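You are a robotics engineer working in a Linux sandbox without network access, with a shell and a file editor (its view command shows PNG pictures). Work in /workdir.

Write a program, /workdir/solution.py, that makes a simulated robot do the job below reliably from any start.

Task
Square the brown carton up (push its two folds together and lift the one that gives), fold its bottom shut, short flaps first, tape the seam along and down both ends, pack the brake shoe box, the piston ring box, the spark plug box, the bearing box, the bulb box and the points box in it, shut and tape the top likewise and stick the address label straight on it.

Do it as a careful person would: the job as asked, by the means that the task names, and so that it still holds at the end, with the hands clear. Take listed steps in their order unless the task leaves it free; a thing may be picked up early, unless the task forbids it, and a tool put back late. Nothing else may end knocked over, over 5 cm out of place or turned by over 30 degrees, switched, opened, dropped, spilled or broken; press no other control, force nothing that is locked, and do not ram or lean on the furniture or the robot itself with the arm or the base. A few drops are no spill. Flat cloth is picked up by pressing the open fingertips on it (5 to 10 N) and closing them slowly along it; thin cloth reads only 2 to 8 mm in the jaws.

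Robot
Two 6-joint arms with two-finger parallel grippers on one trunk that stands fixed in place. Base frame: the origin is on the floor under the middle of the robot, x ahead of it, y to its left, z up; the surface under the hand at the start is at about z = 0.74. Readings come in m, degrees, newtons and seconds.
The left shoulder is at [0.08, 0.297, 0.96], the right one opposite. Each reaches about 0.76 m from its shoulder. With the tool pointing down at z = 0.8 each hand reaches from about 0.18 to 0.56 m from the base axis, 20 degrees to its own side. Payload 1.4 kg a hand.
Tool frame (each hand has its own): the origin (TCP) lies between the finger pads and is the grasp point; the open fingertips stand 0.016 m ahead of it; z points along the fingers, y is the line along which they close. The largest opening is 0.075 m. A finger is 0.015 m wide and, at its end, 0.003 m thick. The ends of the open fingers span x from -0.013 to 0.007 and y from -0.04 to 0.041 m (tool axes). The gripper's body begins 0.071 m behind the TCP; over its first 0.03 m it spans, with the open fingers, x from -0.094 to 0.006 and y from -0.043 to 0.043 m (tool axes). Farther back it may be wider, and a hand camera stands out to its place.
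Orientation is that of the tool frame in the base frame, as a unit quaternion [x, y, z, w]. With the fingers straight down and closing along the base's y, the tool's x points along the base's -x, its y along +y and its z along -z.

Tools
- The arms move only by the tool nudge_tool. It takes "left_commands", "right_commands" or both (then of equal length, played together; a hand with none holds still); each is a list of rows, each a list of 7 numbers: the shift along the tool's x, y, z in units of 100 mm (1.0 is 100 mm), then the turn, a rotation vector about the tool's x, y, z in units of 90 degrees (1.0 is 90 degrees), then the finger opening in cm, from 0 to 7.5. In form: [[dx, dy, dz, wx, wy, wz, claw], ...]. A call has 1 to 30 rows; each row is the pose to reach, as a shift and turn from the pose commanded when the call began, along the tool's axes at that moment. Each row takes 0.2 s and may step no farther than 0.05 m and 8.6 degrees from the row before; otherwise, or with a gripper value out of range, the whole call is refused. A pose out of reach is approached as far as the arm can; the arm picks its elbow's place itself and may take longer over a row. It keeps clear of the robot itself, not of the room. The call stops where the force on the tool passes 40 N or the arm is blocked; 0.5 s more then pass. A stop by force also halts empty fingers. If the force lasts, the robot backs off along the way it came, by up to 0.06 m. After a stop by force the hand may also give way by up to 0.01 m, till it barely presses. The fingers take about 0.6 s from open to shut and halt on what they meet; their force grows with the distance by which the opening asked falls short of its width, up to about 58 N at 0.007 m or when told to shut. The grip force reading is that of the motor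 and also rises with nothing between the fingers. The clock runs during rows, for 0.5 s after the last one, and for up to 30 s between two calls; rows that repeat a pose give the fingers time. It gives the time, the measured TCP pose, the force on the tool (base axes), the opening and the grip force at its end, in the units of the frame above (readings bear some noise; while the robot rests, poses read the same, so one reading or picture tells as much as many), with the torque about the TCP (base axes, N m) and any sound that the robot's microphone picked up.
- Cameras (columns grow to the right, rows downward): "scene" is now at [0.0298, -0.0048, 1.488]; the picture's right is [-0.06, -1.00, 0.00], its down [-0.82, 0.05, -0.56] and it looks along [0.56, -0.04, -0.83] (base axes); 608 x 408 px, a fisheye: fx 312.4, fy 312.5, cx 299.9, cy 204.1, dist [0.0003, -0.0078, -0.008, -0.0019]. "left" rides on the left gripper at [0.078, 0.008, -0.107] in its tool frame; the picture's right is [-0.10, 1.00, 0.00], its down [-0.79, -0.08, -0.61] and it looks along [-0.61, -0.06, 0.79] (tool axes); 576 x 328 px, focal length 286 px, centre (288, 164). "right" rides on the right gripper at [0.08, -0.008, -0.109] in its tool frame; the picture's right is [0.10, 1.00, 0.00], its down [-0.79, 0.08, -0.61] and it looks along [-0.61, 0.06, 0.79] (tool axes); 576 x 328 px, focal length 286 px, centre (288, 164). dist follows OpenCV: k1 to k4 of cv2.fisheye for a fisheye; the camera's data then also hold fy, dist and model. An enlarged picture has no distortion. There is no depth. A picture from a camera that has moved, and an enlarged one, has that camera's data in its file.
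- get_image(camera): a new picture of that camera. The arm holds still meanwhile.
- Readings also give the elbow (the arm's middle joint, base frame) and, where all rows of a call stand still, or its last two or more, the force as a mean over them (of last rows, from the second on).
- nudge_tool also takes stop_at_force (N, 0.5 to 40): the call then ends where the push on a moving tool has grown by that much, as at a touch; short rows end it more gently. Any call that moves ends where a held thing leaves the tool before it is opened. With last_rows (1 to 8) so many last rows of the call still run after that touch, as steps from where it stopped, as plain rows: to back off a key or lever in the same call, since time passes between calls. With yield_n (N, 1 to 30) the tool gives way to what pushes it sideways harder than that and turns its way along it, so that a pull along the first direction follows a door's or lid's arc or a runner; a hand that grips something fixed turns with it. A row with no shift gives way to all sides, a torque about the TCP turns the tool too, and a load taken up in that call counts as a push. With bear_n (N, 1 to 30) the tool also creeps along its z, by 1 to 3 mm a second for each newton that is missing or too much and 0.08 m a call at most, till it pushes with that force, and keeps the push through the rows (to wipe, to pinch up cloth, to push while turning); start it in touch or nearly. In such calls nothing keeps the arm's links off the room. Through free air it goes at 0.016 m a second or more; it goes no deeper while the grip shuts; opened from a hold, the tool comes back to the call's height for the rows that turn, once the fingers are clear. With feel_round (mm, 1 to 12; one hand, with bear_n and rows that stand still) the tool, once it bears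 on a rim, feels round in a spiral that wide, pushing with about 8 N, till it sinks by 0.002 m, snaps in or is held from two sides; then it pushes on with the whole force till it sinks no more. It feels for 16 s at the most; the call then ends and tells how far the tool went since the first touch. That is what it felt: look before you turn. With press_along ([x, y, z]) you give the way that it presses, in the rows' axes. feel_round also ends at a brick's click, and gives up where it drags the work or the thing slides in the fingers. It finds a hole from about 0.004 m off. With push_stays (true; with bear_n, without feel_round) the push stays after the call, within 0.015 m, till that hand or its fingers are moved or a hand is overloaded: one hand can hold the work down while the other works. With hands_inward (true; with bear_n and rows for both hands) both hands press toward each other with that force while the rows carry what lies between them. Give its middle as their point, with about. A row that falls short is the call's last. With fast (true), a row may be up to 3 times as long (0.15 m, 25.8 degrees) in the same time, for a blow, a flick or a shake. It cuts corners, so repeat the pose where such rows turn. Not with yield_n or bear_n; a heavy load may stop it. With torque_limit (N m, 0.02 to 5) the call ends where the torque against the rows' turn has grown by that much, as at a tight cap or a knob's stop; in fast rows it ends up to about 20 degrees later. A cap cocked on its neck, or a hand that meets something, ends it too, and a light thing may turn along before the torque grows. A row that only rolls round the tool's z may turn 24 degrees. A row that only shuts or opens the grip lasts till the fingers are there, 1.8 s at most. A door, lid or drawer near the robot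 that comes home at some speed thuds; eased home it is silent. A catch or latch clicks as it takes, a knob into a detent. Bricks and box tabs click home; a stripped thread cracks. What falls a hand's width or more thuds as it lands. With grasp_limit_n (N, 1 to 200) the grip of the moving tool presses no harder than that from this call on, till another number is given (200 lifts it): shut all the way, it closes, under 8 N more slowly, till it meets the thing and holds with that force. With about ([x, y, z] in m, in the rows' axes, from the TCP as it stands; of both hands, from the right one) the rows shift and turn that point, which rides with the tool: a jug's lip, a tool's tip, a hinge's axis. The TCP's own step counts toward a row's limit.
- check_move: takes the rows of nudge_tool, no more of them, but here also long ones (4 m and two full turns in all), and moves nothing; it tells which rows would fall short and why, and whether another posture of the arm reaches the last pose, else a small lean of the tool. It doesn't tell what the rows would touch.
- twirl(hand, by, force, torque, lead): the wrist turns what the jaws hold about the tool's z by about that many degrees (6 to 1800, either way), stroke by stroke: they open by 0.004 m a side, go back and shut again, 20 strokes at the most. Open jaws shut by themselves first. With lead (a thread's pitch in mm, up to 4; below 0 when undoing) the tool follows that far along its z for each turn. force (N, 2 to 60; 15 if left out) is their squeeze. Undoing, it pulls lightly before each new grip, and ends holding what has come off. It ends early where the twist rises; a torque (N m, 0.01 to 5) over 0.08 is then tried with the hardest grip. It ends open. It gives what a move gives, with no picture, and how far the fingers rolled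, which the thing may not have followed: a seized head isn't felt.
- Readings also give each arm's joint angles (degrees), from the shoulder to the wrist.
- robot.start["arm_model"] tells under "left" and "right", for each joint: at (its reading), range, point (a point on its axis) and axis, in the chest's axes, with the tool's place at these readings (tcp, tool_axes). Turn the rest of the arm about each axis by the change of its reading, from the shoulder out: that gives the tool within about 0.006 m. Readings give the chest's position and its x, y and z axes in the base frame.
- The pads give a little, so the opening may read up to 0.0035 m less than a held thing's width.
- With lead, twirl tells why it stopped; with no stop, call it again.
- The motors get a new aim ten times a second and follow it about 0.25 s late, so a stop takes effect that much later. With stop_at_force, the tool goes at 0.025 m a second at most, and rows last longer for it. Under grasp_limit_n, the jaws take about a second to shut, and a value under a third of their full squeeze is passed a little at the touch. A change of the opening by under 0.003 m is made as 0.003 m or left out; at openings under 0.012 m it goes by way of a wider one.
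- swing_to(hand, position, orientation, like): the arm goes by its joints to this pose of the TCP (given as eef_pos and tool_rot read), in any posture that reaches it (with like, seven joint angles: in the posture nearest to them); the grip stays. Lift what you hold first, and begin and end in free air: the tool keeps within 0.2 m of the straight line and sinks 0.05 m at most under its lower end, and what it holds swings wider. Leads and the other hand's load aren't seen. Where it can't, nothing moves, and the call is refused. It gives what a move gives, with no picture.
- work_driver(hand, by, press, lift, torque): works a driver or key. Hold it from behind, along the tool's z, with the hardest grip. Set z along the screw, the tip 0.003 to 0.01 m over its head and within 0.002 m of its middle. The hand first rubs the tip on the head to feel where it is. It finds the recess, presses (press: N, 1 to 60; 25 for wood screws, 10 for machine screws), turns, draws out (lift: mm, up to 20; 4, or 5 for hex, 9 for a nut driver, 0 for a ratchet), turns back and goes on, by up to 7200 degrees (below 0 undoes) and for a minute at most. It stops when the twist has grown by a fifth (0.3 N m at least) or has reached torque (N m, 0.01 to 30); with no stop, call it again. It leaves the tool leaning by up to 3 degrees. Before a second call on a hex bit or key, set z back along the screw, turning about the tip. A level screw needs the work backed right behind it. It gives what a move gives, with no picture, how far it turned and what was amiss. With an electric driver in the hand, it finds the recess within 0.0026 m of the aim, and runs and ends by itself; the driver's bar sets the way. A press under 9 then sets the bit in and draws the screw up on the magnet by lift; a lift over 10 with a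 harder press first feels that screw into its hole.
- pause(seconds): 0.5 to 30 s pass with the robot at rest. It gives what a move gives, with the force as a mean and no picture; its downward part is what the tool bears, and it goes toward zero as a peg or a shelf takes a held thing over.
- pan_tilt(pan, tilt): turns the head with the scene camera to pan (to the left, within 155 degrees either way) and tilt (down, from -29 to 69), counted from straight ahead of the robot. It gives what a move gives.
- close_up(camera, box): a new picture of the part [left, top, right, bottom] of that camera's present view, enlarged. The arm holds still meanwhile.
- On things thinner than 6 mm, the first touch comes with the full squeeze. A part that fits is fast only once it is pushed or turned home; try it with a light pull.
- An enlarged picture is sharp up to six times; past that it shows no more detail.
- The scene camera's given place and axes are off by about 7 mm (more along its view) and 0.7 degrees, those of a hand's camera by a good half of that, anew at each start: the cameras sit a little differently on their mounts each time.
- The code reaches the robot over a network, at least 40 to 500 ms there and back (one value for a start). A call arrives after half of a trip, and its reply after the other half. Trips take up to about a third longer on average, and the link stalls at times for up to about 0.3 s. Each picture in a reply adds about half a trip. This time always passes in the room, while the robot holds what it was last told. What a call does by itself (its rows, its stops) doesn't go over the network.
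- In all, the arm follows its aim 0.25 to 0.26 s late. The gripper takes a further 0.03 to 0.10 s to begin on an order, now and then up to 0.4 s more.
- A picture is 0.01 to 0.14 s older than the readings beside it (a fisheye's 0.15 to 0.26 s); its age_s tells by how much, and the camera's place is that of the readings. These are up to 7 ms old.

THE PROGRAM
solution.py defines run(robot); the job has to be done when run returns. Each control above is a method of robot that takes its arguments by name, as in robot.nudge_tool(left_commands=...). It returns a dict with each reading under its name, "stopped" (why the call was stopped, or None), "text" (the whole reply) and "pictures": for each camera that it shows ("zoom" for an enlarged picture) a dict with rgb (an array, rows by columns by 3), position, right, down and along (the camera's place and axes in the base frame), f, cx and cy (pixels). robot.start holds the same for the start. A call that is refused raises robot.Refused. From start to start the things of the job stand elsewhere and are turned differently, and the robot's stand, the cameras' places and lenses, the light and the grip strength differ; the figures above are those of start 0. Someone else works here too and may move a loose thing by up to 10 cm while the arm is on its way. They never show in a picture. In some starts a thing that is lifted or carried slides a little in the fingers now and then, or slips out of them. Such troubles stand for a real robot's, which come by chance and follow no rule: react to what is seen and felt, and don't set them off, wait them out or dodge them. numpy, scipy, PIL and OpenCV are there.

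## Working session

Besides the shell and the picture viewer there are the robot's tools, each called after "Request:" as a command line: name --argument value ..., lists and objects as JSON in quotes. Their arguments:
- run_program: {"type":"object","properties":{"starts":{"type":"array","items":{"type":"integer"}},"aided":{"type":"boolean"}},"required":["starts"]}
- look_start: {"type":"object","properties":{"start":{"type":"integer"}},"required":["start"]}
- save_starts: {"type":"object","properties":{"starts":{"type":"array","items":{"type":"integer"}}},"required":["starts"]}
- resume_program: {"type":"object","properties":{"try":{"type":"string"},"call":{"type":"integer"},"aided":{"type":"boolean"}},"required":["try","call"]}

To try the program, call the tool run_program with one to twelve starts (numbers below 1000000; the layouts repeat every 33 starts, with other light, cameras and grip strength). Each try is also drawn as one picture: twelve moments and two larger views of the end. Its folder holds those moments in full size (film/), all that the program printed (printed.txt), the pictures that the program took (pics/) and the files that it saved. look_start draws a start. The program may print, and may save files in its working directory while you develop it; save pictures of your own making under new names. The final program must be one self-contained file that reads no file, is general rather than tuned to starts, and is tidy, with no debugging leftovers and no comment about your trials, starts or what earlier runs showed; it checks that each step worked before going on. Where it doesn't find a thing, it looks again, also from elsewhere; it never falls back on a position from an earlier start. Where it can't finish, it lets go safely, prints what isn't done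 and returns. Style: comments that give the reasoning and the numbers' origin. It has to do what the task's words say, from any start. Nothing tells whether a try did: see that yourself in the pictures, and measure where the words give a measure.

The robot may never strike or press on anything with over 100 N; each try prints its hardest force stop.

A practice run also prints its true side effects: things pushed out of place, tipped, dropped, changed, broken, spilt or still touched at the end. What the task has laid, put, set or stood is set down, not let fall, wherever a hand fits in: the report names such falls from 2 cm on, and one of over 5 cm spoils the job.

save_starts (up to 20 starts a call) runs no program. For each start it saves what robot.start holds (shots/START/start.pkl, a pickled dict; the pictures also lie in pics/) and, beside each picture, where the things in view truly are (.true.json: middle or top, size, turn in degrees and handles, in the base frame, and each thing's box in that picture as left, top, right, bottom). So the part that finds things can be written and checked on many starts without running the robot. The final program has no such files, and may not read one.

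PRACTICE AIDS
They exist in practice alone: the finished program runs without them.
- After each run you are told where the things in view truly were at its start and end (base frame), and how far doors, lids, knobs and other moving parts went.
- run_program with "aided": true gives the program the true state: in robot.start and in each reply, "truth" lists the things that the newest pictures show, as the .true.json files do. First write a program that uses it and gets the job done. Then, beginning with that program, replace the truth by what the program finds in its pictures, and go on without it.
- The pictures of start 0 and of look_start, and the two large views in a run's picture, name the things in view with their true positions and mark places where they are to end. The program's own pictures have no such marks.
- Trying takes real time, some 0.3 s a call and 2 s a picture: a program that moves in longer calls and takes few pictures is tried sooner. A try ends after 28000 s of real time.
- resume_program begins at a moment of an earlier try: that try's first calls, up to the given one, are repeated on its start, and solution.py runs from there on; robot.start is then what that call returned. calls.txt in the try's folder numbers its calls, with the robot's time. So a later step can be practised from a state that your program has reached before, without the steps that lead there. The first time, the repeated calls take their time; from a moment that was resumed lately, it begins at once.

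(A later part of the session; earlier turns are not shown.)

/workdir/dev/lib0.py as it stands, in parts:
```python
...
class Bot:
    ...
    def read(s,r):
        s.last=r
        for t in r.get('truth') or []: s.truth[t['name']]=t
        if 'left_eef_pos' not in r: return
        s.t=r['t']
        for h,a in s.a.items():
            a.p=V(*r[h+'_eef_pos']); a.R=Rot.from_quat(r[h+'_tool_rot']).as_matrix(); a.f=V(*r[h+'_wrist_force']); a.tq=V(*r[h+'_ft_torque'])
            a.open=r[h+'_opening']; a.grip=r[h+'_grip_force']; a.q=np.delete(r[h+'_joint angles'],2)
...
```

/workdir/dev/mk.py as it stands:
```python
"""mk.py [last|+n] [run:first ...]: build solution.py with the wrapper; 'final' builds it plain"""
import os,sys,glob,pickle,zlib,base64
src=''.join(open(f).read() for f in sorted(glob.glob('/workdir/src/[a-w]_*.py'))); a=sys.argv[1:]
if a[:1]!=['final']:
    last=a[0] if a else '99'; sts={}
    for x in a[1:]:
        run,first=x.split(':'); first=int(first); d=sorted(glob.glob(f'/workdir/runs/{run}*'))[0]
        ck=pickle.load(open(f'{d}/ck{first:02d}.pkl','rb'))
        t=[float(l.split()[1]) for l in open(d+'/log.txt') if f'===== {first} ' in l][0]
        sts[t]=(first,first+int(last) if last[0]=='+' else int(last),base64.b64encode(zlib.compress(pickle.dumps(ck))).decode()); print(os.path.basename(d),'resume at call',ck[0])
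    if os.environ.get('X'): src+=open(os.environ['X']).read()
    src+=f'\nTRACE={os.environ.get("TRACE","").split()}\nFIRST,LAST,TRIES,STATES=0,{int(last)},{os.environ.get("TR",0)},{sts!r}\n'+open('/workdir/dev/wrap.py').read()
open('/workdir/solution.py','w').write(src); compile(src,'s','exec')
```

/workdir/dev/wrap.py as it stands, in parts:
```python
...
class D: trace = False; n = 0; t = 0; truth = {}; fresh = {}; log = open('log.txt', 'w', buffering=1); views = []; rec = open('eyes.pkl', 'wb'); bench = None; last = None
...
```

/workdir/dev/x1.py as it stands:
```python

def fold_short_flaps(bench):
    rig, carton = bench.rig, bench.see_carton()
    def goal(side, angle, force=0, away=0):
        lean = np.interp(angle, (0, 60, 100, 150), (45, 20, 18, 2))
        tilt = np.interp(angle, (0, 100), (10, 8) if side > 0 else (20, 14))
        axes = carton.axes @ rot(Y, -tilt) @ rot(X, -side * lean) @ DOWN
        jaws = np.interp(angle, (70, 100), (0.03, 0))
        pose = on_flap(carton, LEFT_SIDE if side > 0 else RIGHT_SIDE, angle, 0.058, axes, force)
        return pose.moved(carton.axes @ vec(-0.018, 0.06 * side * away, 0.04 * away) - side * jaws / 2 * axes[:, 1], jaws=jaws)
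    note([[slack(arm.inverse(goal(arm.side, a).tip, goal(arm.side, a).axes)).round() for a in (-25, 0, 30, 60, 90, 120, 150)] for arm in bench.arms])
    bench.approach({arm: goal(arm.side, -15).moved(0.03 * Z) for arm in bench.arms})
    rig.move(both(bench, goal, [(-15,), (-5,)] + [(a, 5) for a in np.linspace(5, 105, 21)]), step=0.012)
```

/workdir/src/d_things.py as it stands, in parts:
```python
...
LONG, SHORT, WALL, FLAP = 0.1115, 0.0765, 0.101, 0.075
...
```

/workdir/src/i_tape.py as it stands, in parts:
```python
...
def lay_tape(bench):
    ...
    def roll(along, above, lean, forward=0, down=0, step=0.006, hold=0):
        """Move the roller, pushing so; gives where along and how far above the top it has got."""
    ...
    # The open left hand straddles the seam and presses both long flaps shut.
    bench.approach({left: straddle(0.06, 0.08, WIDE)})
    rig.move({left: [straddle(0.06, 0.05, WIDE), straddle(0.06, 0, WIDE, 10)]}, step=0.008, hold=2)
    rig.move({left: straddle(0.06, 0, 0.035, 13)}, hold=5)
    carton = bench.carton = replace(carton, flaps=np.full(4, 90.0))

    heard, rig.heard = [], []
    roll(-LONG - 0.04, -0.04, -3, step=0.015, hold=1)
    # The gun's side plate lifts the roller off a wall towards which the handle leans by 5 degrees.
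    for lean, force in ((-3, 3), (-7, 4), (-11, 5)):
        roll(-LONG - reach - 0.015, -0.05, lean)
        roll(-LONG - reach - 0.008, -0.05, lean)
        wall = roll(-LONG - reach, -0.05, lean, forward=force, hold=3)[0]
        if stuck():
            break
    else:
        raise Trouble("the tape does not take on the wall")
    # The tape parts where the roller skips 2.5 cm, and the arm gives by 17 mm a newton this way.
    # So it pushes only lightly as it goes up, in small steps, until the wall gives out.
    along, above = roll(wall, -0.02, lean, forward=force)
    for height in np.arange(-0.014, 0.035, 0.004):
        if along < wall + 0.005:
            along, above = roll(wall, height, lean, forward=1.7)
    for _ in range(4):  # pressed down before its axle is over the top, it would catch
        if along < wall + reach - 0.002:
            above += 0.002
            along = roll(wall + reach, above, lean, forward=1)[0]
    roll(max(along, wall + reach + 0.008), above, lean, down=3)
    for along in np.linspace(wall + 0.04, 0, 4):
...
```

```bash
cd /workdir/dev; for r in $(ls ../runs | grep "^08[3-9]\|^09[0-2]"); do python tp.py $r | grep " L " | sed "s/^/$r /; s/ n[0-9]* step/ s/; s/heldT *\[[^]]*\]//; s/ L [0-9].* L .*//; s/_start/_/" | cut -c1-250; done; sed -n '/^def lay_tape/,/^def tape/p' ../old/src14a/i_tape.py | sed -n '/rig.heard/,/tape now holds/p'
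```

```text
084_56 0 s6 y62 sk-3    [ 4 1 -8]   [ 9 0 -8] L -146,-56 -129,-54 -121,-53R -121,-24x-5R -123,-13 -118,-1 -118,0 -114,5 -88,7 -77,6R -77,5 -76,5 -40,5R -1,5R
084_56 1 s12 y67 sk2    [ 1 -1 -12]   [ 10 0 -11] L -148,-55 -131,-54 -115,-51R -116,-20R -117,-14 -116,-8 -109,2 -81,6 -72,4R -71,3 -71,3 -42,3R -3,3R
086_35 0 s6 y71 sk-2    [12 3 -8]   [16 2 -8] L -146,-37x-8 -130,-45 -116,-48 -116,-16 -109,-4 -88,1 -77,0 -78,0 -77,0 -43,0 -4,0
086_35 1 s6 y71 sk2    [ 9 3 -8]   [15 2 -8] L -144,-50x-9 -130,-54x-6 -113,-54 -114,-23 -115,-12 -108,-2 -91,3R -71,2 -71,1 -71,1 -43,1 -6,1SR
086_35 2 s6 y72 sk3    [12 3 -7]   [15 2 -7] L -147,-38x-9 -136,-44x-7 -131,-47x-5 -70,0 -58,0R -59,-1 -62,-1 -48,0 -9,1R
086_38 0 s6 y62 sk-2    [-3 6 1]   [9 3 2] L -143,-59 -131,-54 -102,-54 -102,-20R -102,-13 -102,-9 -102,-5 -102,0 -102,6 -98,13 -98,14 -96,17 -73,23 -66,19R -66,18 -67,17 -46,17R -5,17R
086_38 1 s6 y62 sk-2    [ 0 7 -2]   [13 3 -1] L -145,-55 -131,-54 -112,-55 -112,-23R -114,-13 -113,-9 -113,-3 -114,0R -111,5 -109,11R -106,14 -78,20 -72,17R -72,15 -72,15 -42,14R -4,14RR
086_38 2 s6 y62 sk-2    [-0 6 0]   [10 4 2] L -144,-51 -130,-50 -111,-51 -110,-22R -111,-13 -112,-6 -112,-4 -112,1 -108,9 -108,10 -106,13 -81,19 -73,17SR -73,16 -73,16 -44,15R -5,15R
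086_38 3 s6 y67 sk-2    [-1 4 -0]   [10 4 2] L -147,-56 -130,-54 -120,-53 -120,-24R -121,-13 -121,-8 -121,-3 -121,2 -118,9 -116,11 -115,13 -101,19R -86,18R -86,17 -77,17 -40,16R -2,16R
086_38 4 s12 y70 sk2    [ 0 4 -3]   [10 5 -1] L -147,-59x-5 -130,-55 -105,-54R -105,-14SR -106,-12 -106,-9 -106,-5 -107,-1 -100,10 -100,11 -76,16 -69,15R -70,13 -70,13 -45,13R -4,12R
086_38 5 s12 y70 sk3    [-1 7 -5]   [12 6 -3] L -142,-57 -130,-54 -105,-52R -106,-14SRR -107,-11 -106,-9 -106,-5 -105,1 -100,8 -77,14 -71,13R -73,11 -72,11 -45,10R -6,10R
086_38 6 s12 y70 sk4    [-0 6 -5]   [11 5 -3] L -148,-60x-5 -131,-57 -117,-52R -117,-21SR -119,-14 -118,-9 -118,-4 -118,0 -109,14 -82,16 -74,14SR -74,13 -74,13 -41,12R -3,11R
086_38 7 s12 y70 sk3    [-3 7 -4]   [ 8 6 -1] L -142,-60 -128,-56 -114,-55R -115,-19SR -115,-13 -115,-8 -115,-4 -114,3 -109,8 -109,10 -84,16 -77,14R -78,13 -77,13 -42,12R -4,11R
086_40 0 s6 y67 sk-2    [-6 -1 -3]   [ 7 -1 -1] L -149,-44x-9 -131,-46x-5 -98,-50 -97,-13R -98,-11 -98,-10 -98,-3 -97,2 -93,8 -72,16x4 -67,14R -68,13 -69,12 -48,12R -6,11RR
086_45 0 s6 y69 sk-2    [-4 5 2]   [2 5 3] L -147,-61 -130,-55 -107,-55 -107,-22R -108,-16 -107,-9 -108,-3 -108,2 -104,11R -104,11 -102,14 -77,19 -65,18R -65,17 -67,17 -44,16R -5,16R
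086_45 1 s6 y69 sk-2    [-5 6 2]   [2 4 4] L -143,-63 -129,-59 -113,-56 -113,-23R -114,-15 -114,-6 -114,-1 -113,4 -109,11 -109,11 -109,12 -86,19R -69,18R -69,16 -69,16 -42,15R -4,15RR
086_45 2 s12 y65 sk0    [-3 5 -2]   [ 5 4 -1] L -146,-58 -131,-56 -105,-55R -105,-17SR -106,-13R -106,-9 -106,-5 -106,0 -98,9 -74,15 -67,14R -68,13 -68,13 -47,12R -7,12R
086_45 3 s12 y65 sk0    [-4 5 1]   [3 3 2] L -148,-63 -131,-59 -123,-54R -123,-23SR -124,-16 -124,-9 -125,-5 -124,2 -115,13 -92,17 -82,16SR -82,15 -79,15 -40,15R -3,15R
086_45 4 s12 y70 sk-0    [-4 5 -2]   [ 5 4 -1] L -145,-45 -130,-48 -117,-50R -117,-18R -118,-15 -119,-8 -118,-3 -117,2 -109,11R -84,16 -75,14R -76,12 -75,13 -42,12R -3,11R
088_38 0 s6 y62 sk-2    [-3 7 0]   [9 4 2] L -137,-49x-4(-161,-54/6 m0 f-4,-3) -128,-50(-152,-55/6 m0 f-4,-3) -102,-53(-129,-59/4 m0 f-6,-4) -99,-20R(-129,-25/7 m0 f-5,-7) -101,-12(-128,-17/7 m0 f-7,-4) -102,-10(-128,-15/7 m0 f-1,-8) -100,-4(-128,-9/
088_38 1 s6 y62 sk-2    [ 0 6 -0]   [11 4 1] L -150,-56(-162,-60/5 m-11 f-5,-4) -132,-54(-143,-59/5 m-11 f-5,-3) -112,-54(-128,-59/4 m-11 f-7,-4) -111,-24R(-130,-29/6 m-11 f-5,-8) -113,-15(-130,-20/6 m-11 f-2,-7) -113,-7(-129,-12/6 m-11 f-2,-7) -112,
    rig.heard.clear()
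    roll(-LONG - 0.035, -0.05, 0, step=0.015, hold=1)
    roll(-LONG - reach - 0.004, -0.05, 0)
    wall = roll(-LONG - reach, -0.05, 0, forward=5, hold=3)[0]
    along, above = roll(wall, -0.015, 0, forward=4)
    for height in np.arange(-0.011, 0.035, 0.004):  # up in small steps until the wall gives out
        if along < wall + 0.005:
            along, above = roll(wall, height, 0, forward=3)
    for _ in range(3):  # pressed down before its axle is over the top, it would catch
        if along < wall + reach:
            above += 0.002
            along = roll(max(along, wall + reach), above, 0, forward=1.5)[0]
    along = roll(along, above, 0, forward=1, down=2.5)[0]
    for along in (max(along, wall + 0.025), -0.07, -0.035, 0):
        top = roll(along, above, np.interp(along, (-0.1, 0), (0, 5)), down=4)[1]
    # The tape now holds the flaps; the left hand moves aside and holds the carton instead.
    whole = "snap" not in rig.heard
    # Drawn away from the wall by 0.1, the tape is cut.
    for away in np.arange(0.004, 0.13, 0.02):
        roll(wall + away, -0.06 + 0.3 * away, 48 - 300 * away)
    rig.move({left: [steady(0, 0.005), steady(0.06, 0.05)]}, step=0.012)
    roll(LONG + 0.1, 0.06, 10, step=0.02)
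    right.load = gripped
    bench.rest(left)
    # The tape rips off the roll audibly, about once in 0.025; the whole strip is 0.33 long.
    if not whole or rig.heard.count("rip") < 9:
        raise Trouble("the tape has not been laid in one piece")


def tape(bench):
```

```bash
cd /workdir/dev; python - <<'E'
s=open('../src/i_tape.py').read()
i=s.index('def lay_tape'); j=s.index('    # The gun\'s side plate lifts')
open('x1.py','w').write('\n'+s[i:j]+'''
    lean=-3
    roll(-LONG - reach - 0.015, -0.05, lean)
    roll(-LONG - reach - 0.008, -0.05, lean)
    D.trace=True
    for f in range(1,11):
        wall = roll(-LONG - reach, -0.05, lean, forward=f)[0]
    for h in (-0.045,-0.04,-0.035,-0.03,-0.025,-0.02,-0.015):
        roll(wall, h, lean, forward=8)
    raise SystemExit
''')
E
X=x1.py TR=1 python mk.py +1 093_start38:6
```

```text
093_start38 resume at call 259
```

Request:
resume_program --try "093_start38" --call 259 --aided true

```text
start 38: the program ran to its end; ended at 671 s after 77 calls; force stops 0; side effects: pk carton back bottom is still touched; pk carton front bottom is still touched; pk gun is still touched; picture: runs/096_start38/film.png
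truly, at the start (base frame, m): brake shoe box middle [0.629, 0.398, 0.758], turned 78.0 degrees; brown carton inside top [0.438, 0.046, 0.818], turned -111.0 degrees; piston ring box middle [0.698, 0.112, 0.749], turned 132.0 degrees; spark plug box middle [0.458, 0.372, 0.753], turned 19.0 degrees; bearing box middle [0.36, 0.402, 0.751], turned -19.0 degrees; bulb box middle [0.34, 0.277, 0.759], turned -109.0 degrees; points box middle [0.635, 0.245, 0.752], turned 132.0 degrees; address label middle [0.598, -0.497, 0.815], turned -92.0 degrees; brown carton back bottom flap middle [0.343, -0.079, 0.751], turned to 0.0 degrees (shut 90.0, open 0.0); brown carton front bottom flap middle [0.397, 0.061, 0.742], turned to 0.0 degrees (shut 90.0, open 0.0); brown carton back wall middle [0.426, -0.11, 0.751], turned to 178.0 degrees (shut 90.0, open 0.0); brown carton left bottom flap middle [0.413, 0.093, 0.748], turned to 0.0 degrees (shut 90.0, open 0.0); brown carton left wall middle [0.492, 0.062, 0.748], turned to 2.0 degrees (shut 90.0, open 0.0); brown carton back top flap middle [0.509, -0.142, 0.751], turned to 0.0 degrees (shut 90.0, open 0.0); brown carton front top flap middle [0.562, -0.002, 0.742], turned to 0.0 degrees (shut 90.0, open 0.0); brown carton left top flap middle [0.571, 0.032, 0.748], turned to 0.0 degrees (shut 90.0, open 0.0)
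truly, at the end (base frame, m): brown carton middle [0.384, -0.041, 0.867], turned -24.0 degrees; brake shoe box middle [0.629, 0.398, 0.758], turned 78.0 degrees; brown carton inside top [0.414, 0.029, 0.912], turned -24.0 degrees; piston ring box middle [0.35, 0.316, 0.749], turned -107.0 degrees; spark plug box middle [0.458, 0.372, 0.753], turned 19.0 degrees; bearing box middle [0.36, 0.402, 0.751], turned -19.0 degrees; bulb box middle [0.439, 0.449, 0.759], turned -152.0 degrees; points box middle [0.635, 0.245, 0.752], turned 132.0 degrees; address label middle [0.598, -0.497, 0.815], turned -92.0 degrees; brown carton left bottom flap middle [0.349, 0.056, 0.911], turned to 93.3 degrees (shut 90.0, open 0.0); brown carton left wall middle [0.315, 0.073, 0.866], turned to 87.4 degrees (shut 90.0, open 0.0); red tape gun middle [0.577, -0.049, 1.04], turned -161.0 degrees; brown carton front bottom flap middle [0.399, -0.006, 0.917], turned to 90.4 degrees (shut 90.0, open 0.0); brown carton back bottom flap middle [0.436, 0.062, 0.918], turned to 88.8 degrees (shut 90.0, open 0.0); brown carton back wall middle [0.451, 0.096, 0.867], turned to 92.6 degrees (shut 90.0, open 0.0); brown carton right bottom flap middle [0.485, -0.001, 0.914], turned to 90.7 degrees (shut 90.0, open 0.0)
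truly, parts that move: brown carton back bottom flap turns from 90 (shut) to 0 (open) degrees: 0 at the start, -1.5 to 90.3 on the way, 88.8 at the end; brown carton front bottom flap turns from 90 (shut) to 0 (open) degrees: 0 at the start, -0.5 to 90.4 on the way, 90.4 at the end; brown carton back wall turns from 90 (shut) to 0 (open) degrees: 178 at the start, 45 to 178 on the way, 92.6 at the end; brown carton left bottom flap turns from 90 (shut) to 0 (open) degrees: 0 at the start, 0 to 157.5 on the way, 93.3 at the end; brown carton left wall turns from 90 (shut) to 0 (open) degrees: 2 at the start, 2 to 135 on the way, 87.4 at the end; brown carton back top flap turns from 90 (shut) to 0 (open) degrees: 0 at the start, 0 to 3.6 on the way, 1.1 at the end; brown carton front top flap turns from 90 (shut) to 0 (open) degrees: 0 at the start, -2.6 to 1.9 on the way, 0.3 at the end; brown carton left top flap turns from 90 (shut) to 0 (open) degrees: 0 at the start, 0 to 0 on the way, 0 at the end
calls 336 t 670.8 real 521
```

```bash
cd /workdir/dev; python tp.py 096
```

```text
0 n290 step6 y66 sk-2 heldT [ 5 -0 -4] [1 1 3] 1 -1 L -149,-46 -141,-53 -134,-51 -124,-50(-128,-54/-2 m0 f-9,-2) -123,-51(-128,-54/-2 m0 f-2,-5) -123,-51(-128,-54/-2 m0 f-2,-5) -121,-51(-128,-54/-2 m0 f-7,-3) -121,-51(-128,-54/-2 m0 f-9,-4) -119,-51(-128,-54/-2 m0 f-7,-6) -117,-51(-128,-53/-2 m0 f-5,-6) -115,-49(-128,-53/-2 m0 f-14,-3) -112,-50(-129,-54/-2 m0 f-7,-6) -110,-49(-129,-54/-2 m0 f-13,-4) -110,-47(-128,-52/-0 m0 f-15,-4) -110,-47(-128,-52/0 m0 f-8,-7) -110,-35R(-128,-40/0 m0 f-6,-8) -110,-29R(-128,-34/0 m0 f-10,-6) -109,-26(-128,-31/0 m0 f-4,-8) -109,-18(-128,-23/0 m0 f-7,-8) -109,-14(-127,-19/0 m1 f-5,-8)
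```

```bash
cd /workdir/dev; python - <<'E'
s=open('../src/i_tape.py').read()
i=s.index('def lay_tape'); j=s.index('    # The gun\'s side plate lifts')
open('x1.py','w').write('\n'+s[i:j]+'''
    for f,lean in ((2,-3),(3,-3),(4,-3),(5,-3),(6,-10),(6,3)):
        roll(-LONG - reach - 0.015, -0.07, lean)
        roll(-LONG - reach - 0.008, -0.07, lean)
        wall = roll(-LONG - reach, -0.07, lean, forward=f, hold=2)[0]
        for h in np.arange(-0.063,-0.01,0.007):
            roll(wall, h, lean, forward=f)
        roll(wall-0.015, h, lean)
    raise SystemExit
''')
E
X=x1.py TR=1 python mk.py +1 093_start38:6
```

```text
093_start38 resume at call 259
```

Request:
resume_program --try "093_start38" --call 259 --aided true

```text
start 38: the program ran to its end; ended at 743 s after 111 calls; force stops 0; side effects: pk carton back bottom is still touched; pk carton front bottom is still touched; pk gun is still touched; picture: runs/097_start38/film.png
truly, at the start (base frame, m): brake shoe box middle [0.629, 0.398, 0.758], turned 78.0 degrees; brown carton inside top [0.438, 0.046, 0.818], turned -111.0 degrees; piston ring box middle [0.698, 0.112, 0.749], turned 132.0 degrees; spark plug box middle [0.458, 0.372, 0.753], turned 19.0 degrees; bearing box middle [0.36, 0.402, 0.751], turned -19.0 degrees; bulb box middle [0.34, 0.277, 0.759], turned -109.0 degrees; points box middle [0.635, 0.245, 0.752], turned 132.0 degrees; address label middle [0.598, -0.497, 0.815], turned -92.0 degrees; brown carton back bottom flap middle [0.343, -0.079, 0.751], turned to 0.0 degrees (shut 90.0, open 0.0); brown carton front bottom flap middle [0.397, 0.061, 0.742], turned to 0.0 degrees (shut 90.0, open 0.0); brown carton back wall middle [0.426, -0.11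, 0.751], turned to 178.0 degrees (shut 90.0, open 0.0); brown carton left bottom flap middle [0.413, 0.093, 0.748], turned to 0.0 degrees (shut 90.0, open 0.0); brown carton left wall middle [0.492, 0.062, 0.748], turned to 2.0 degrees (shut 90.0, open 0.0); brown carton back top flap middle [0.509, -0.142, 0.751], turned to 0.0 degrees (shut 90.0, open 0.0); brown carton front top flap middle [0.562, -0.002, 0.742], turned to 0.0 degrees (shut 90.0, open 0.0); brown carton left top flap middle [0.571, 0.032, 0.748], turned to 0.0 degrees (shut 90.0, open 0.0)
truly, at the end (base frame, m): brown carton middle [0.384, -0.042, 0.866], turned -24.0 degrees; brake shoe box middle [0.629, 0.398, 0.758], turned 78.0 degrees; piston ring box middle [0.35, 0.316, 0.749], turned -107.0 degrees; spark plug box middle [0.458, 0.372, 0.753], turned 19.0 degrees; bearing box middle [0.36, 0.402, 0.751], turned -19.0 degrees; points box middle [0.635, 0.245, 0.752], turned 132.0 degrees; address label middle [0.598, -0.497, 0.815], turned -92.0 degrees; brown carton left bottom flap middle [0.35, 0.056, 0.911], turned to 93.3 degrees (shut 90.0, open 0.0); red tape gun middle [0.575, -0.041, 1.064], turned -20.0 degrees; brown carton left wall middle [0.316, 0.073, 0.866], turned to 87.5 degrees (shut 90.0, open 0.0); brown carton front bottom flap middle [0.4, -0.007, 0.917], turned to 90.4 degrees (shut 90.0, open 0.0); brown carton back bottom flap middle [0.437, 0.061, 0.918], turned to 89.1 degrees (shut 90.0, open 0.0); brown carton back wall middle [0.452, 0.096, 0.866], turned to 92.5 degrees (shut 90.0, open 0.0); brown carton left top flap middle [0.316, 0.073, 0.782], turned to 0.0 degrees (shut 90.0, open 0.0); brown carton front top flap middle [0.384, -0.042, 0.778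], turned to -0.3 degrees (shut 90.0, open 0.0); brown carton back top flap middle [0.451, 0.094, 0.778], turned to 2.9 degrees (shut 90.0, open 0.0)
truly, parts that move: brown carton back bottom flap turns from 90 (shut) to 0 (open) degrees: 0 at the start, 0 to 89.1 on the way, 89.1 at the end; brown carton front bottom flap turns from 90 (shut) to 0 (open) degrees: 0 at the start, 0 to 90.4 on the way, 90.4 at the end; brown carton back wall turns from 90 (shut) to 0 (open) degrees: 178 at the start, 92.5 to 178 on the way, 92.5 at the end; brown carton left bottom flap turns from 90 (shut) to 0 (open) degrees: 0 at the start, 0 to 93.3 on the way, 93.3 at the end; brown carton left wall turns from 90 (shut) to 0 (open) degrees: 2 at the start, 2 to 87.5 on the way, 87.5 at the end; brown carton back top flap turns from 90 (shut) to 0 (open) degrees: 0 at the start, 0 to 2.9 on the way, 2.9 at the end; brown carton front top flap turns from 90 (shut) to 0 (open) degrees: 0 at the start, -0.3 to 0.3 on the way, -0.3 at the end; brown carton left top flap turns from 90 (shut) to 0 (open) degrees: 0 at the start, 0 to 0 on the way, 0 at the end
calls 370 t 742.5 real 256
```

```bash
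cd /workdir/dev; python tp.py 097; grep heard ../runs/097*/log.txt | head -3
```

```text
0 n290 step6 y66 sk-2 heldT [-3 0 3] [-0 -0 1] 2 0 L -151,-47 -142,-73 -135,-70 -124,-70 -123,-67 -124,-61 -123,-53 -123,-44 -123,-35 -123,-28 -123,-20 -123,-12 -137,4x4 -140,-54 -134,-68 -122,-75 -122,-72 -122,-62 -123,-53 -122,-44 -121,-34 -122,-28 -122,-21 -122,-13 -137,3x5 -139,-54 -132,-69 -122,-76 -121,-74x-4 -121,-62 -120,-53 -120,-43R -121,-35 -121,-28R -121,-20 -120,-12R -136,3x7 -139,-54S -133,-67 -120,-76 -119,-69 -119,-64 -119,-53 -119,-44R -119,-35 -119,-28R -119,-20 -119,-13R -134,1x6 -140,-60S -135,-74 -119,-73 -118,-68 -118,-64 -119,-53 -118,-41R -118,-36 -118,-27R -118,-19 -118,-14 -135,1x7R -138,-72S -134,-70 -119,-71 -118,-67 -119,-62 -118,-53 -119,-45R -118,-34R -118,-28 -118,-20 -119,-13R -133,4x7
329  685.5    !  heard: rip
331  687.9    !  heard: rip
333  690.2    !  heard: rip
```

```bash
cd /workdir/runs; grep -H "left the\|leaves the\|slipped" 08[2-9]*/log.txt 09*/log.txt | grep PRINT | sed 's/log.txt://' | cut -c1-110; W=130 ../dev/l 093_start40 285 345 | grep -v "^[0-9]* [0-9.]* l " | head -50
```

```text
082_start1/582 1299.7 PRINT stopped in row 3 (left hand): the held thing left the tool; the commanded pose is 
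082_start1/586 1304.9 PRINT the bearing box has slipped out of the hand; trying again
083_start12/141  271.7 PRINT stopped in row 7 (left hand): the held thing left the tool; the commanded pose is
083_start12/145  276.4 PRINT the bearing box has slipped out of the hand; trying again
086_start35/865 1527.5 PRINT stopped in row 7 (left hand): the held thing left the tool; the commanded pose is
086_start40/384  714.1 PRINT stopped in row 29 (right hand): the held thing left the tool; the commanded pose 
086_start45/1226 2659.0 PRINT stopped in row 18 (right hand): the held thing left the tool; the commanded pose
093_start35/762 1567.5 PRINT stopped in row 7 (left hand): the held thing left the tool; the commanded pose is
093_start35/940 1960.3 PRINT stopped in row 7 (right hand): the held thing left the tool; the commanded pose i
093_start38/339  719.6 PRINT stopped in row 5 (right hand): the held thing left the tool; the commanded pose i
093_start40/326  612.5 PRINT stopped in row 8 (right hand): the held thing left the tool; the commanded pose i
285 533.2 r [0.464 -0.407 0.774] e[2 -2 3] r1 o21.8 
286 534.2 r [0.464 -0.407 0.772] e[2 -1 5] r2 o21.8 
287 536.0 r [0.461 -0.406 0.767] e[-1 -1 0] r1 o50.8 
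288 537.5 r [0.358 -0.239 0.816] e[-6 -2 -11] r1 o50.8 
290 541.2 gun [0.41 -0.265 0.769] y-47 err [-1. -5. 0.] 0
290 541.2 > take_gun True
292 546.8 gun None
294 552.5 gun [0.411 -0.265 0.769] y-47 err [0. -5. 0.] 0
296 559.1 r [0.368 -0.241 0.792] e[1 1 4] r1 o59.8 
297 560.1 r [0.368 -0.241 0.788] e[1 1 0] r1 o59.8 
298 562.0 r [0.368 -0.242 0.748] e[1 1 0] r1 o59.8 
299 563.8 r [0.368 -0.242 0.749] e[1 0 1] r1 o21.8 
300 565.8 r [0.467 -0.406 0.838] e[-4 -4 -6] r1 o21.8 
300 565.8 > lay_tape
301 565.8 carton Carton [0.452 0.028 60.6 -2.062 47.5 77.5 52.5 76.25] T[0.449 0.03 0.866] y61 t90
303 572.1 held gun True [-10. 0. 9.] [-5. 14. 18.] 4 2
306 577.1 carton Carton [0.452 0.028 60.6 -2.062 48.75 72.5 51.25 76.25] T[0.449 0.03 0.866] y61 t90
309 584.6 r [0.583 -0.047 0.871] e[-1 -2 -6] r1 o21.8 
310 585.8 r [0.575 -0.044 0.863] e[0 -4 -4] r1 o21.8 
311 586.8 r [0.569 -0.039 0.866] e[0 -2 -1] r1 o21.8 
312 588.4 r [0.552 -0.027 0.865] e[-9 6 -2] r3 F3 o21.8 
313 590.0 r [0.575 -0.037 0.878] e[0 4 11] r0 o21.8 
314 591.2 r [0.569 -0.035 0.867] e[1 2 0] r1 o21.8 
315 592.8 r [0.55 -0.03 0.86] e[-12 3 -7] r3 F4 o21.8 
316 594.4 r [0.575 -0.037 0.875] e[1 4 8] r1 o21.8 
317 595.4 r [0.567 -0.036 0.863] e[-1 1 -4] r1 o21.8 
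318 597.0 r [0.549 -0.031 0.865] e[-12 2 -2] r3 F5 o21.8 
318 597.0 PRINT the tape does not take on the wall; trying again
321 602.0 r [0.543 -0.046 0.882] e[2 3 -7] r0 o21.8 
322 603.4 r [0.53 -0.064 0.901] e[-2 2 -12] r1 o21.8 
323 604.8 r [0.523 -0.081 0.927] e[-1 2 -11] r2 o21.8 
324 606.2 r [0.515 -0.098 0.952] e[0 3 -10] r1 o21.8 
326 612.5 ! stopped in row 8 (right hand): the held thing left the tool; the commanded pose is now the measured one heard: thud st
326 612.5 PRINT stopped in row 8 (right hand): the held thing left the tool; the commanded pose is now the measured one; trying ag
331 620.4 ===== 6 taping the bottom real 580
332 620.4 carton Carton [0.455 0.038 56.6 -1.875 51.25 77.5 53.75 78.75] T[0.45 0.039 0.866] y58 t90
333 620.4 gun [0.772 -0.223 0.769] y128 err [179. -90. -293.] -22 tilt 90
333 620.4 > move_gun
333 620.4 > take_gun False
334 634.6 ! stopped in row 22 (right hand): the force on the tool passed its limit at 40 N 
334 634.6 PRINT stopped in row 22 (right hand): the force on the tool passed its limit at 40 N 
336 637.2 r [0.804 -0.276 0.854] e[-2 -1 -12] r1 o60.2 
340 644.5 ===== 6 taping the bottom real 601
341 644.5 carton Carton [0.453 0.038 56.6 -2.25 48.75 77.5 50. 78.75] T[0.45 0.039 0.866] y58 t90
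342 644.5 gun [0.775 -0.222 0.769] y129 err [-0. -3. 0.] -0
342 644.5 > move_gun
342 644.5 > take_gun False
344 658.8 gun [0.774 -0.224 0.769] y124 err [-2. -6. 0.] -4
345 660.0 r [0.843 -0.267 0.858] e[14 -3 70] r72 o59.8 
```

```bash
cd /workdir/runs; for x in "086_start40 384" "086_start45 1226" "093_start35 940" "093_start38 339"; do set -- $x; echo $1; W=110 ../dev/l $1 $(($2-2)) $(($2+16)) | grep -v "^[0-9]* [0-9.]* l \|PRINT\|carton\|=====" | awk 'NR<=4 || /gun/' | head -8; done; grep -h "! stopped.*left the" 08[2-9]*/log.txt 09*/log.txt | sed 's/.*measured one//' | cut -c1-30
```

```text
086_start40
382 706.8 r [0.453 -0.439 0.838] e[-4 -3 -7] r1 o21.8 
382 706.8 > lay_tape
384 714.1 ! stopped in row 29 (right hand): the held thing left the tool; the commanded pose is now the measur
391 721.8 gun [0.81 -0.039 0.769] y-66 err [-16. 46. -51.] 179 tilt 51
391 721.8 > move_gun
391 721.8 > take_gun False
394 744.1 gun None
396 751.5 gun [0.87 -0.083 0.769] y141 err [44. 2. -51.] 26 tilt 51
086_start45
1224 2651.5 r [0.555 -0.448 0.815] e[0 0 0] r1 o22.0 
1225 2654.4 r [0.557 -0.449 0.82] e[2 -1 5] r2 o8.0 
1226 2659.0 ! stopped in row 18 (right hand): the held thing left the tool; the commanded pose is now the meas
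1226 2659.0 r [0.467 -0.436 0.913] e[0 0 0] r0 
093_start35
938 1955.7 r [0.37 -0.267 0.749] e[1 1 1] r1 o60.2 
939 1957.7 r [0.37 -0.268 0.748] e[1 1 0] r1 o21.8 
940 1960.3 ! stopped in row 7 (right hand): the held thing left the tool; the commanded pose is now the measur
940 1960.3 r [0.464 -0.445 0.854] e[0 0 0] r0 
948 1972.6 gun [0.395 -0.3 0.769] y-56 err [1. -4. 0.] 1
948 1972.6 > take_gun True
950 1979.1 gun None
952 1985.0 gun [0.395 -0.3 0.769] y-56 err [1. -4. 0.] 0
093_start38
337 716.6 r [0.391 -0.439 0.838] e[-5 -4 -5] r1 o21.8 
337 716.6 > lay_tape
339 719.6 ! stopped in row 5 (right hand): the held thing left the tool; the commanded pose is now the measure
347 732.0 gun [0.4 -0.262 0.769] y-60 err [1. 0. 0.] 0
347 732.0 > take_gun True
349 737.9 gun [0.401 -0.264 0.769] y-60 err [2. -2. 0.] 0
```

```bash
cd /workdir/runs/093_start40; ls | grep "^o3[0-4]" | tr '\n' ' '; ls film | tr '\n' ' '; grep mount log.txt | cut -c1-700; python - <<'E'
import cv2,numpy as np
ims=[cv2.imread(f) for f in ('o303_held.jpg','o333_gun.jpg')]
ims=[cv2.resize(i,(int(i.shape[1]*400/i.shape[0]),400)) for i in ims]
cv2.imwrite('/workdir/v/m.png',np.hstack(ims))
E
sed -n '/def gun/,/def label/p' ../../src/e_eyes.py
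```

```text
o301_carton.jpg o303_held.jpg o306_carton.jpg o332_carton.jpg o333_gun.jpg o341_carton.jpg o342_gun.jpg o344_gun.jpg 00_0s.png 01_26s.png 02_67s.png 03_96s.png 04_122s.png 05_175s.png 06_218s.png 07_312s.png 08_390s.png 09_483s.png 10_678s.png 11_730s.png  65   84.4 mount [-1.567 -1.903  0.018 -0.866  0.568 -0.084] [(array([-0.125, -0.07 ,  0.488,  1.804, -0.941,  0.   ]), array([10.608,  5.47 ,  1.031])), (array([-0.016, -0.214,  0.153, -0.897,  1.405,  0.   ]), array([-3.358,  0.859,  0.701]))] 0.3440000000000002 -0.5879999999999999 [0.449 0.03  0.   ] [(array([0.896, 0.028]), array([0.1  , 0.216])), (array([0.586, 0.612]), array([0.138, 0.064])), (array([0.514, 0.732]), array([0.046, 0.016])), (array([0.662, 0.718]), array([0.062, 0.03 ]))]
    def gun(self, near):
        """The gun lying on the table. Its roll is the widest patch of red and orange."""
        view = self.view(near, 0.56)
        colour = view.mask("red", "orange")
        depth = cv2.distanceTransform(cv2.dilate(colour.astype(np.uint8), np.ones((3, 3))),
                                      cv2.DIST_L2, 3)
        roll = view.locate(vec(*np.unravel_index(depth.argmax(), depth.shape)[::-1]), Gun.HEIGHT)
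        weights = np.where(view.hidden, 0, 2.0 * colour - 1)

        def posed(p):
            return Gun(vec(p[0], p[1], Gun.HEIGHT) - rot(Z, p[2]) @ Gun.ROLL, rot(Z, p[2]))

        yaw = max(range(-180, 180, 5),
                  key=lambda a: (weights * view.draw(posed((*roll[:2], a)).parts())).sum())
        p, score = view.fit(weights, lambda p: posed(p).parts(), (*roll[:2], yaw), (0.005, 0.005, 3))
        area = view.draw(posed(p).parts())
        return posed(p) if score > max(0.8 * area[~view.hidden].sum(), 0.25 * area.sum()) else None

    def held_gun(self, arm, held):
        """The gun in the hand, in tool axes: it may have slid or swivelled between the pads.
        What counts is the roller, so only the tape that runs to it is fitted."""
        def posed(p):
            axes = held.axes @ rot(Y, p[1])
            return Gun(held.at(Gun.GRIP + p[0] * X) - axes @ Gun.GRIP, axes)

        def band(p):
            return [arm.tip + posed(p).band() @ arm.axes.T]

        view, p = self.view(arm.contact(), 0.24), np.zeros(2)
        for radius in (0.07, 0.045):
            near = view.cover(np.r_[arm.tip + arm.axes @ posed(p).at(Gun.ROLLER), 0][None], radius)
            p, score = view.fit((2.0 * view.mask("orange") - 1) * near, band, p, (0.005, 2), 2e-3)
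        return posed(p) if score > 0.6 * view.draw(band(p))[near].sum() else None

    def clutter(self, known):
        """Blocks round whatever else lies on the left part of the table."""
        view = self.view(vec(0.45, 0.45, TABLE), 0.8)
        own = cv2.dilate(view.draw([part for thing in known for part in thing.parts()]),
                         view.brush(vec(0.45, 0.45, TABLE), 0.025))
        xs, ys = np.arange(self.edge + 0.02, self.edge + 0.45, 0.004), np.arange(0.3, 0.75, 0.004)
        points = grid(xs, ys, [TABLE]).T.reshape(len(xs), len(ys), 3)
        other = view.sample(~(view.mask("wood") | view.hidden | (own > 0)), points).astype(np.uint8)
        other = cv2.dilate(cv2.erode(other, np.ones((2, 2))), np.ones((5, 5)))
        count, labels = cv2.connectedComponents(other)
        ends = [(points[labels == k].min(0), points[labels == k].max(0)) for k in range(1, count)
                if (labels == k).sum() > 60]
        return [lying((low + high) / 2, 0, (high - low) / 2 + 0.025 * Z) for low, high in ends]

    def label(self, near, height, size=0.3):
```

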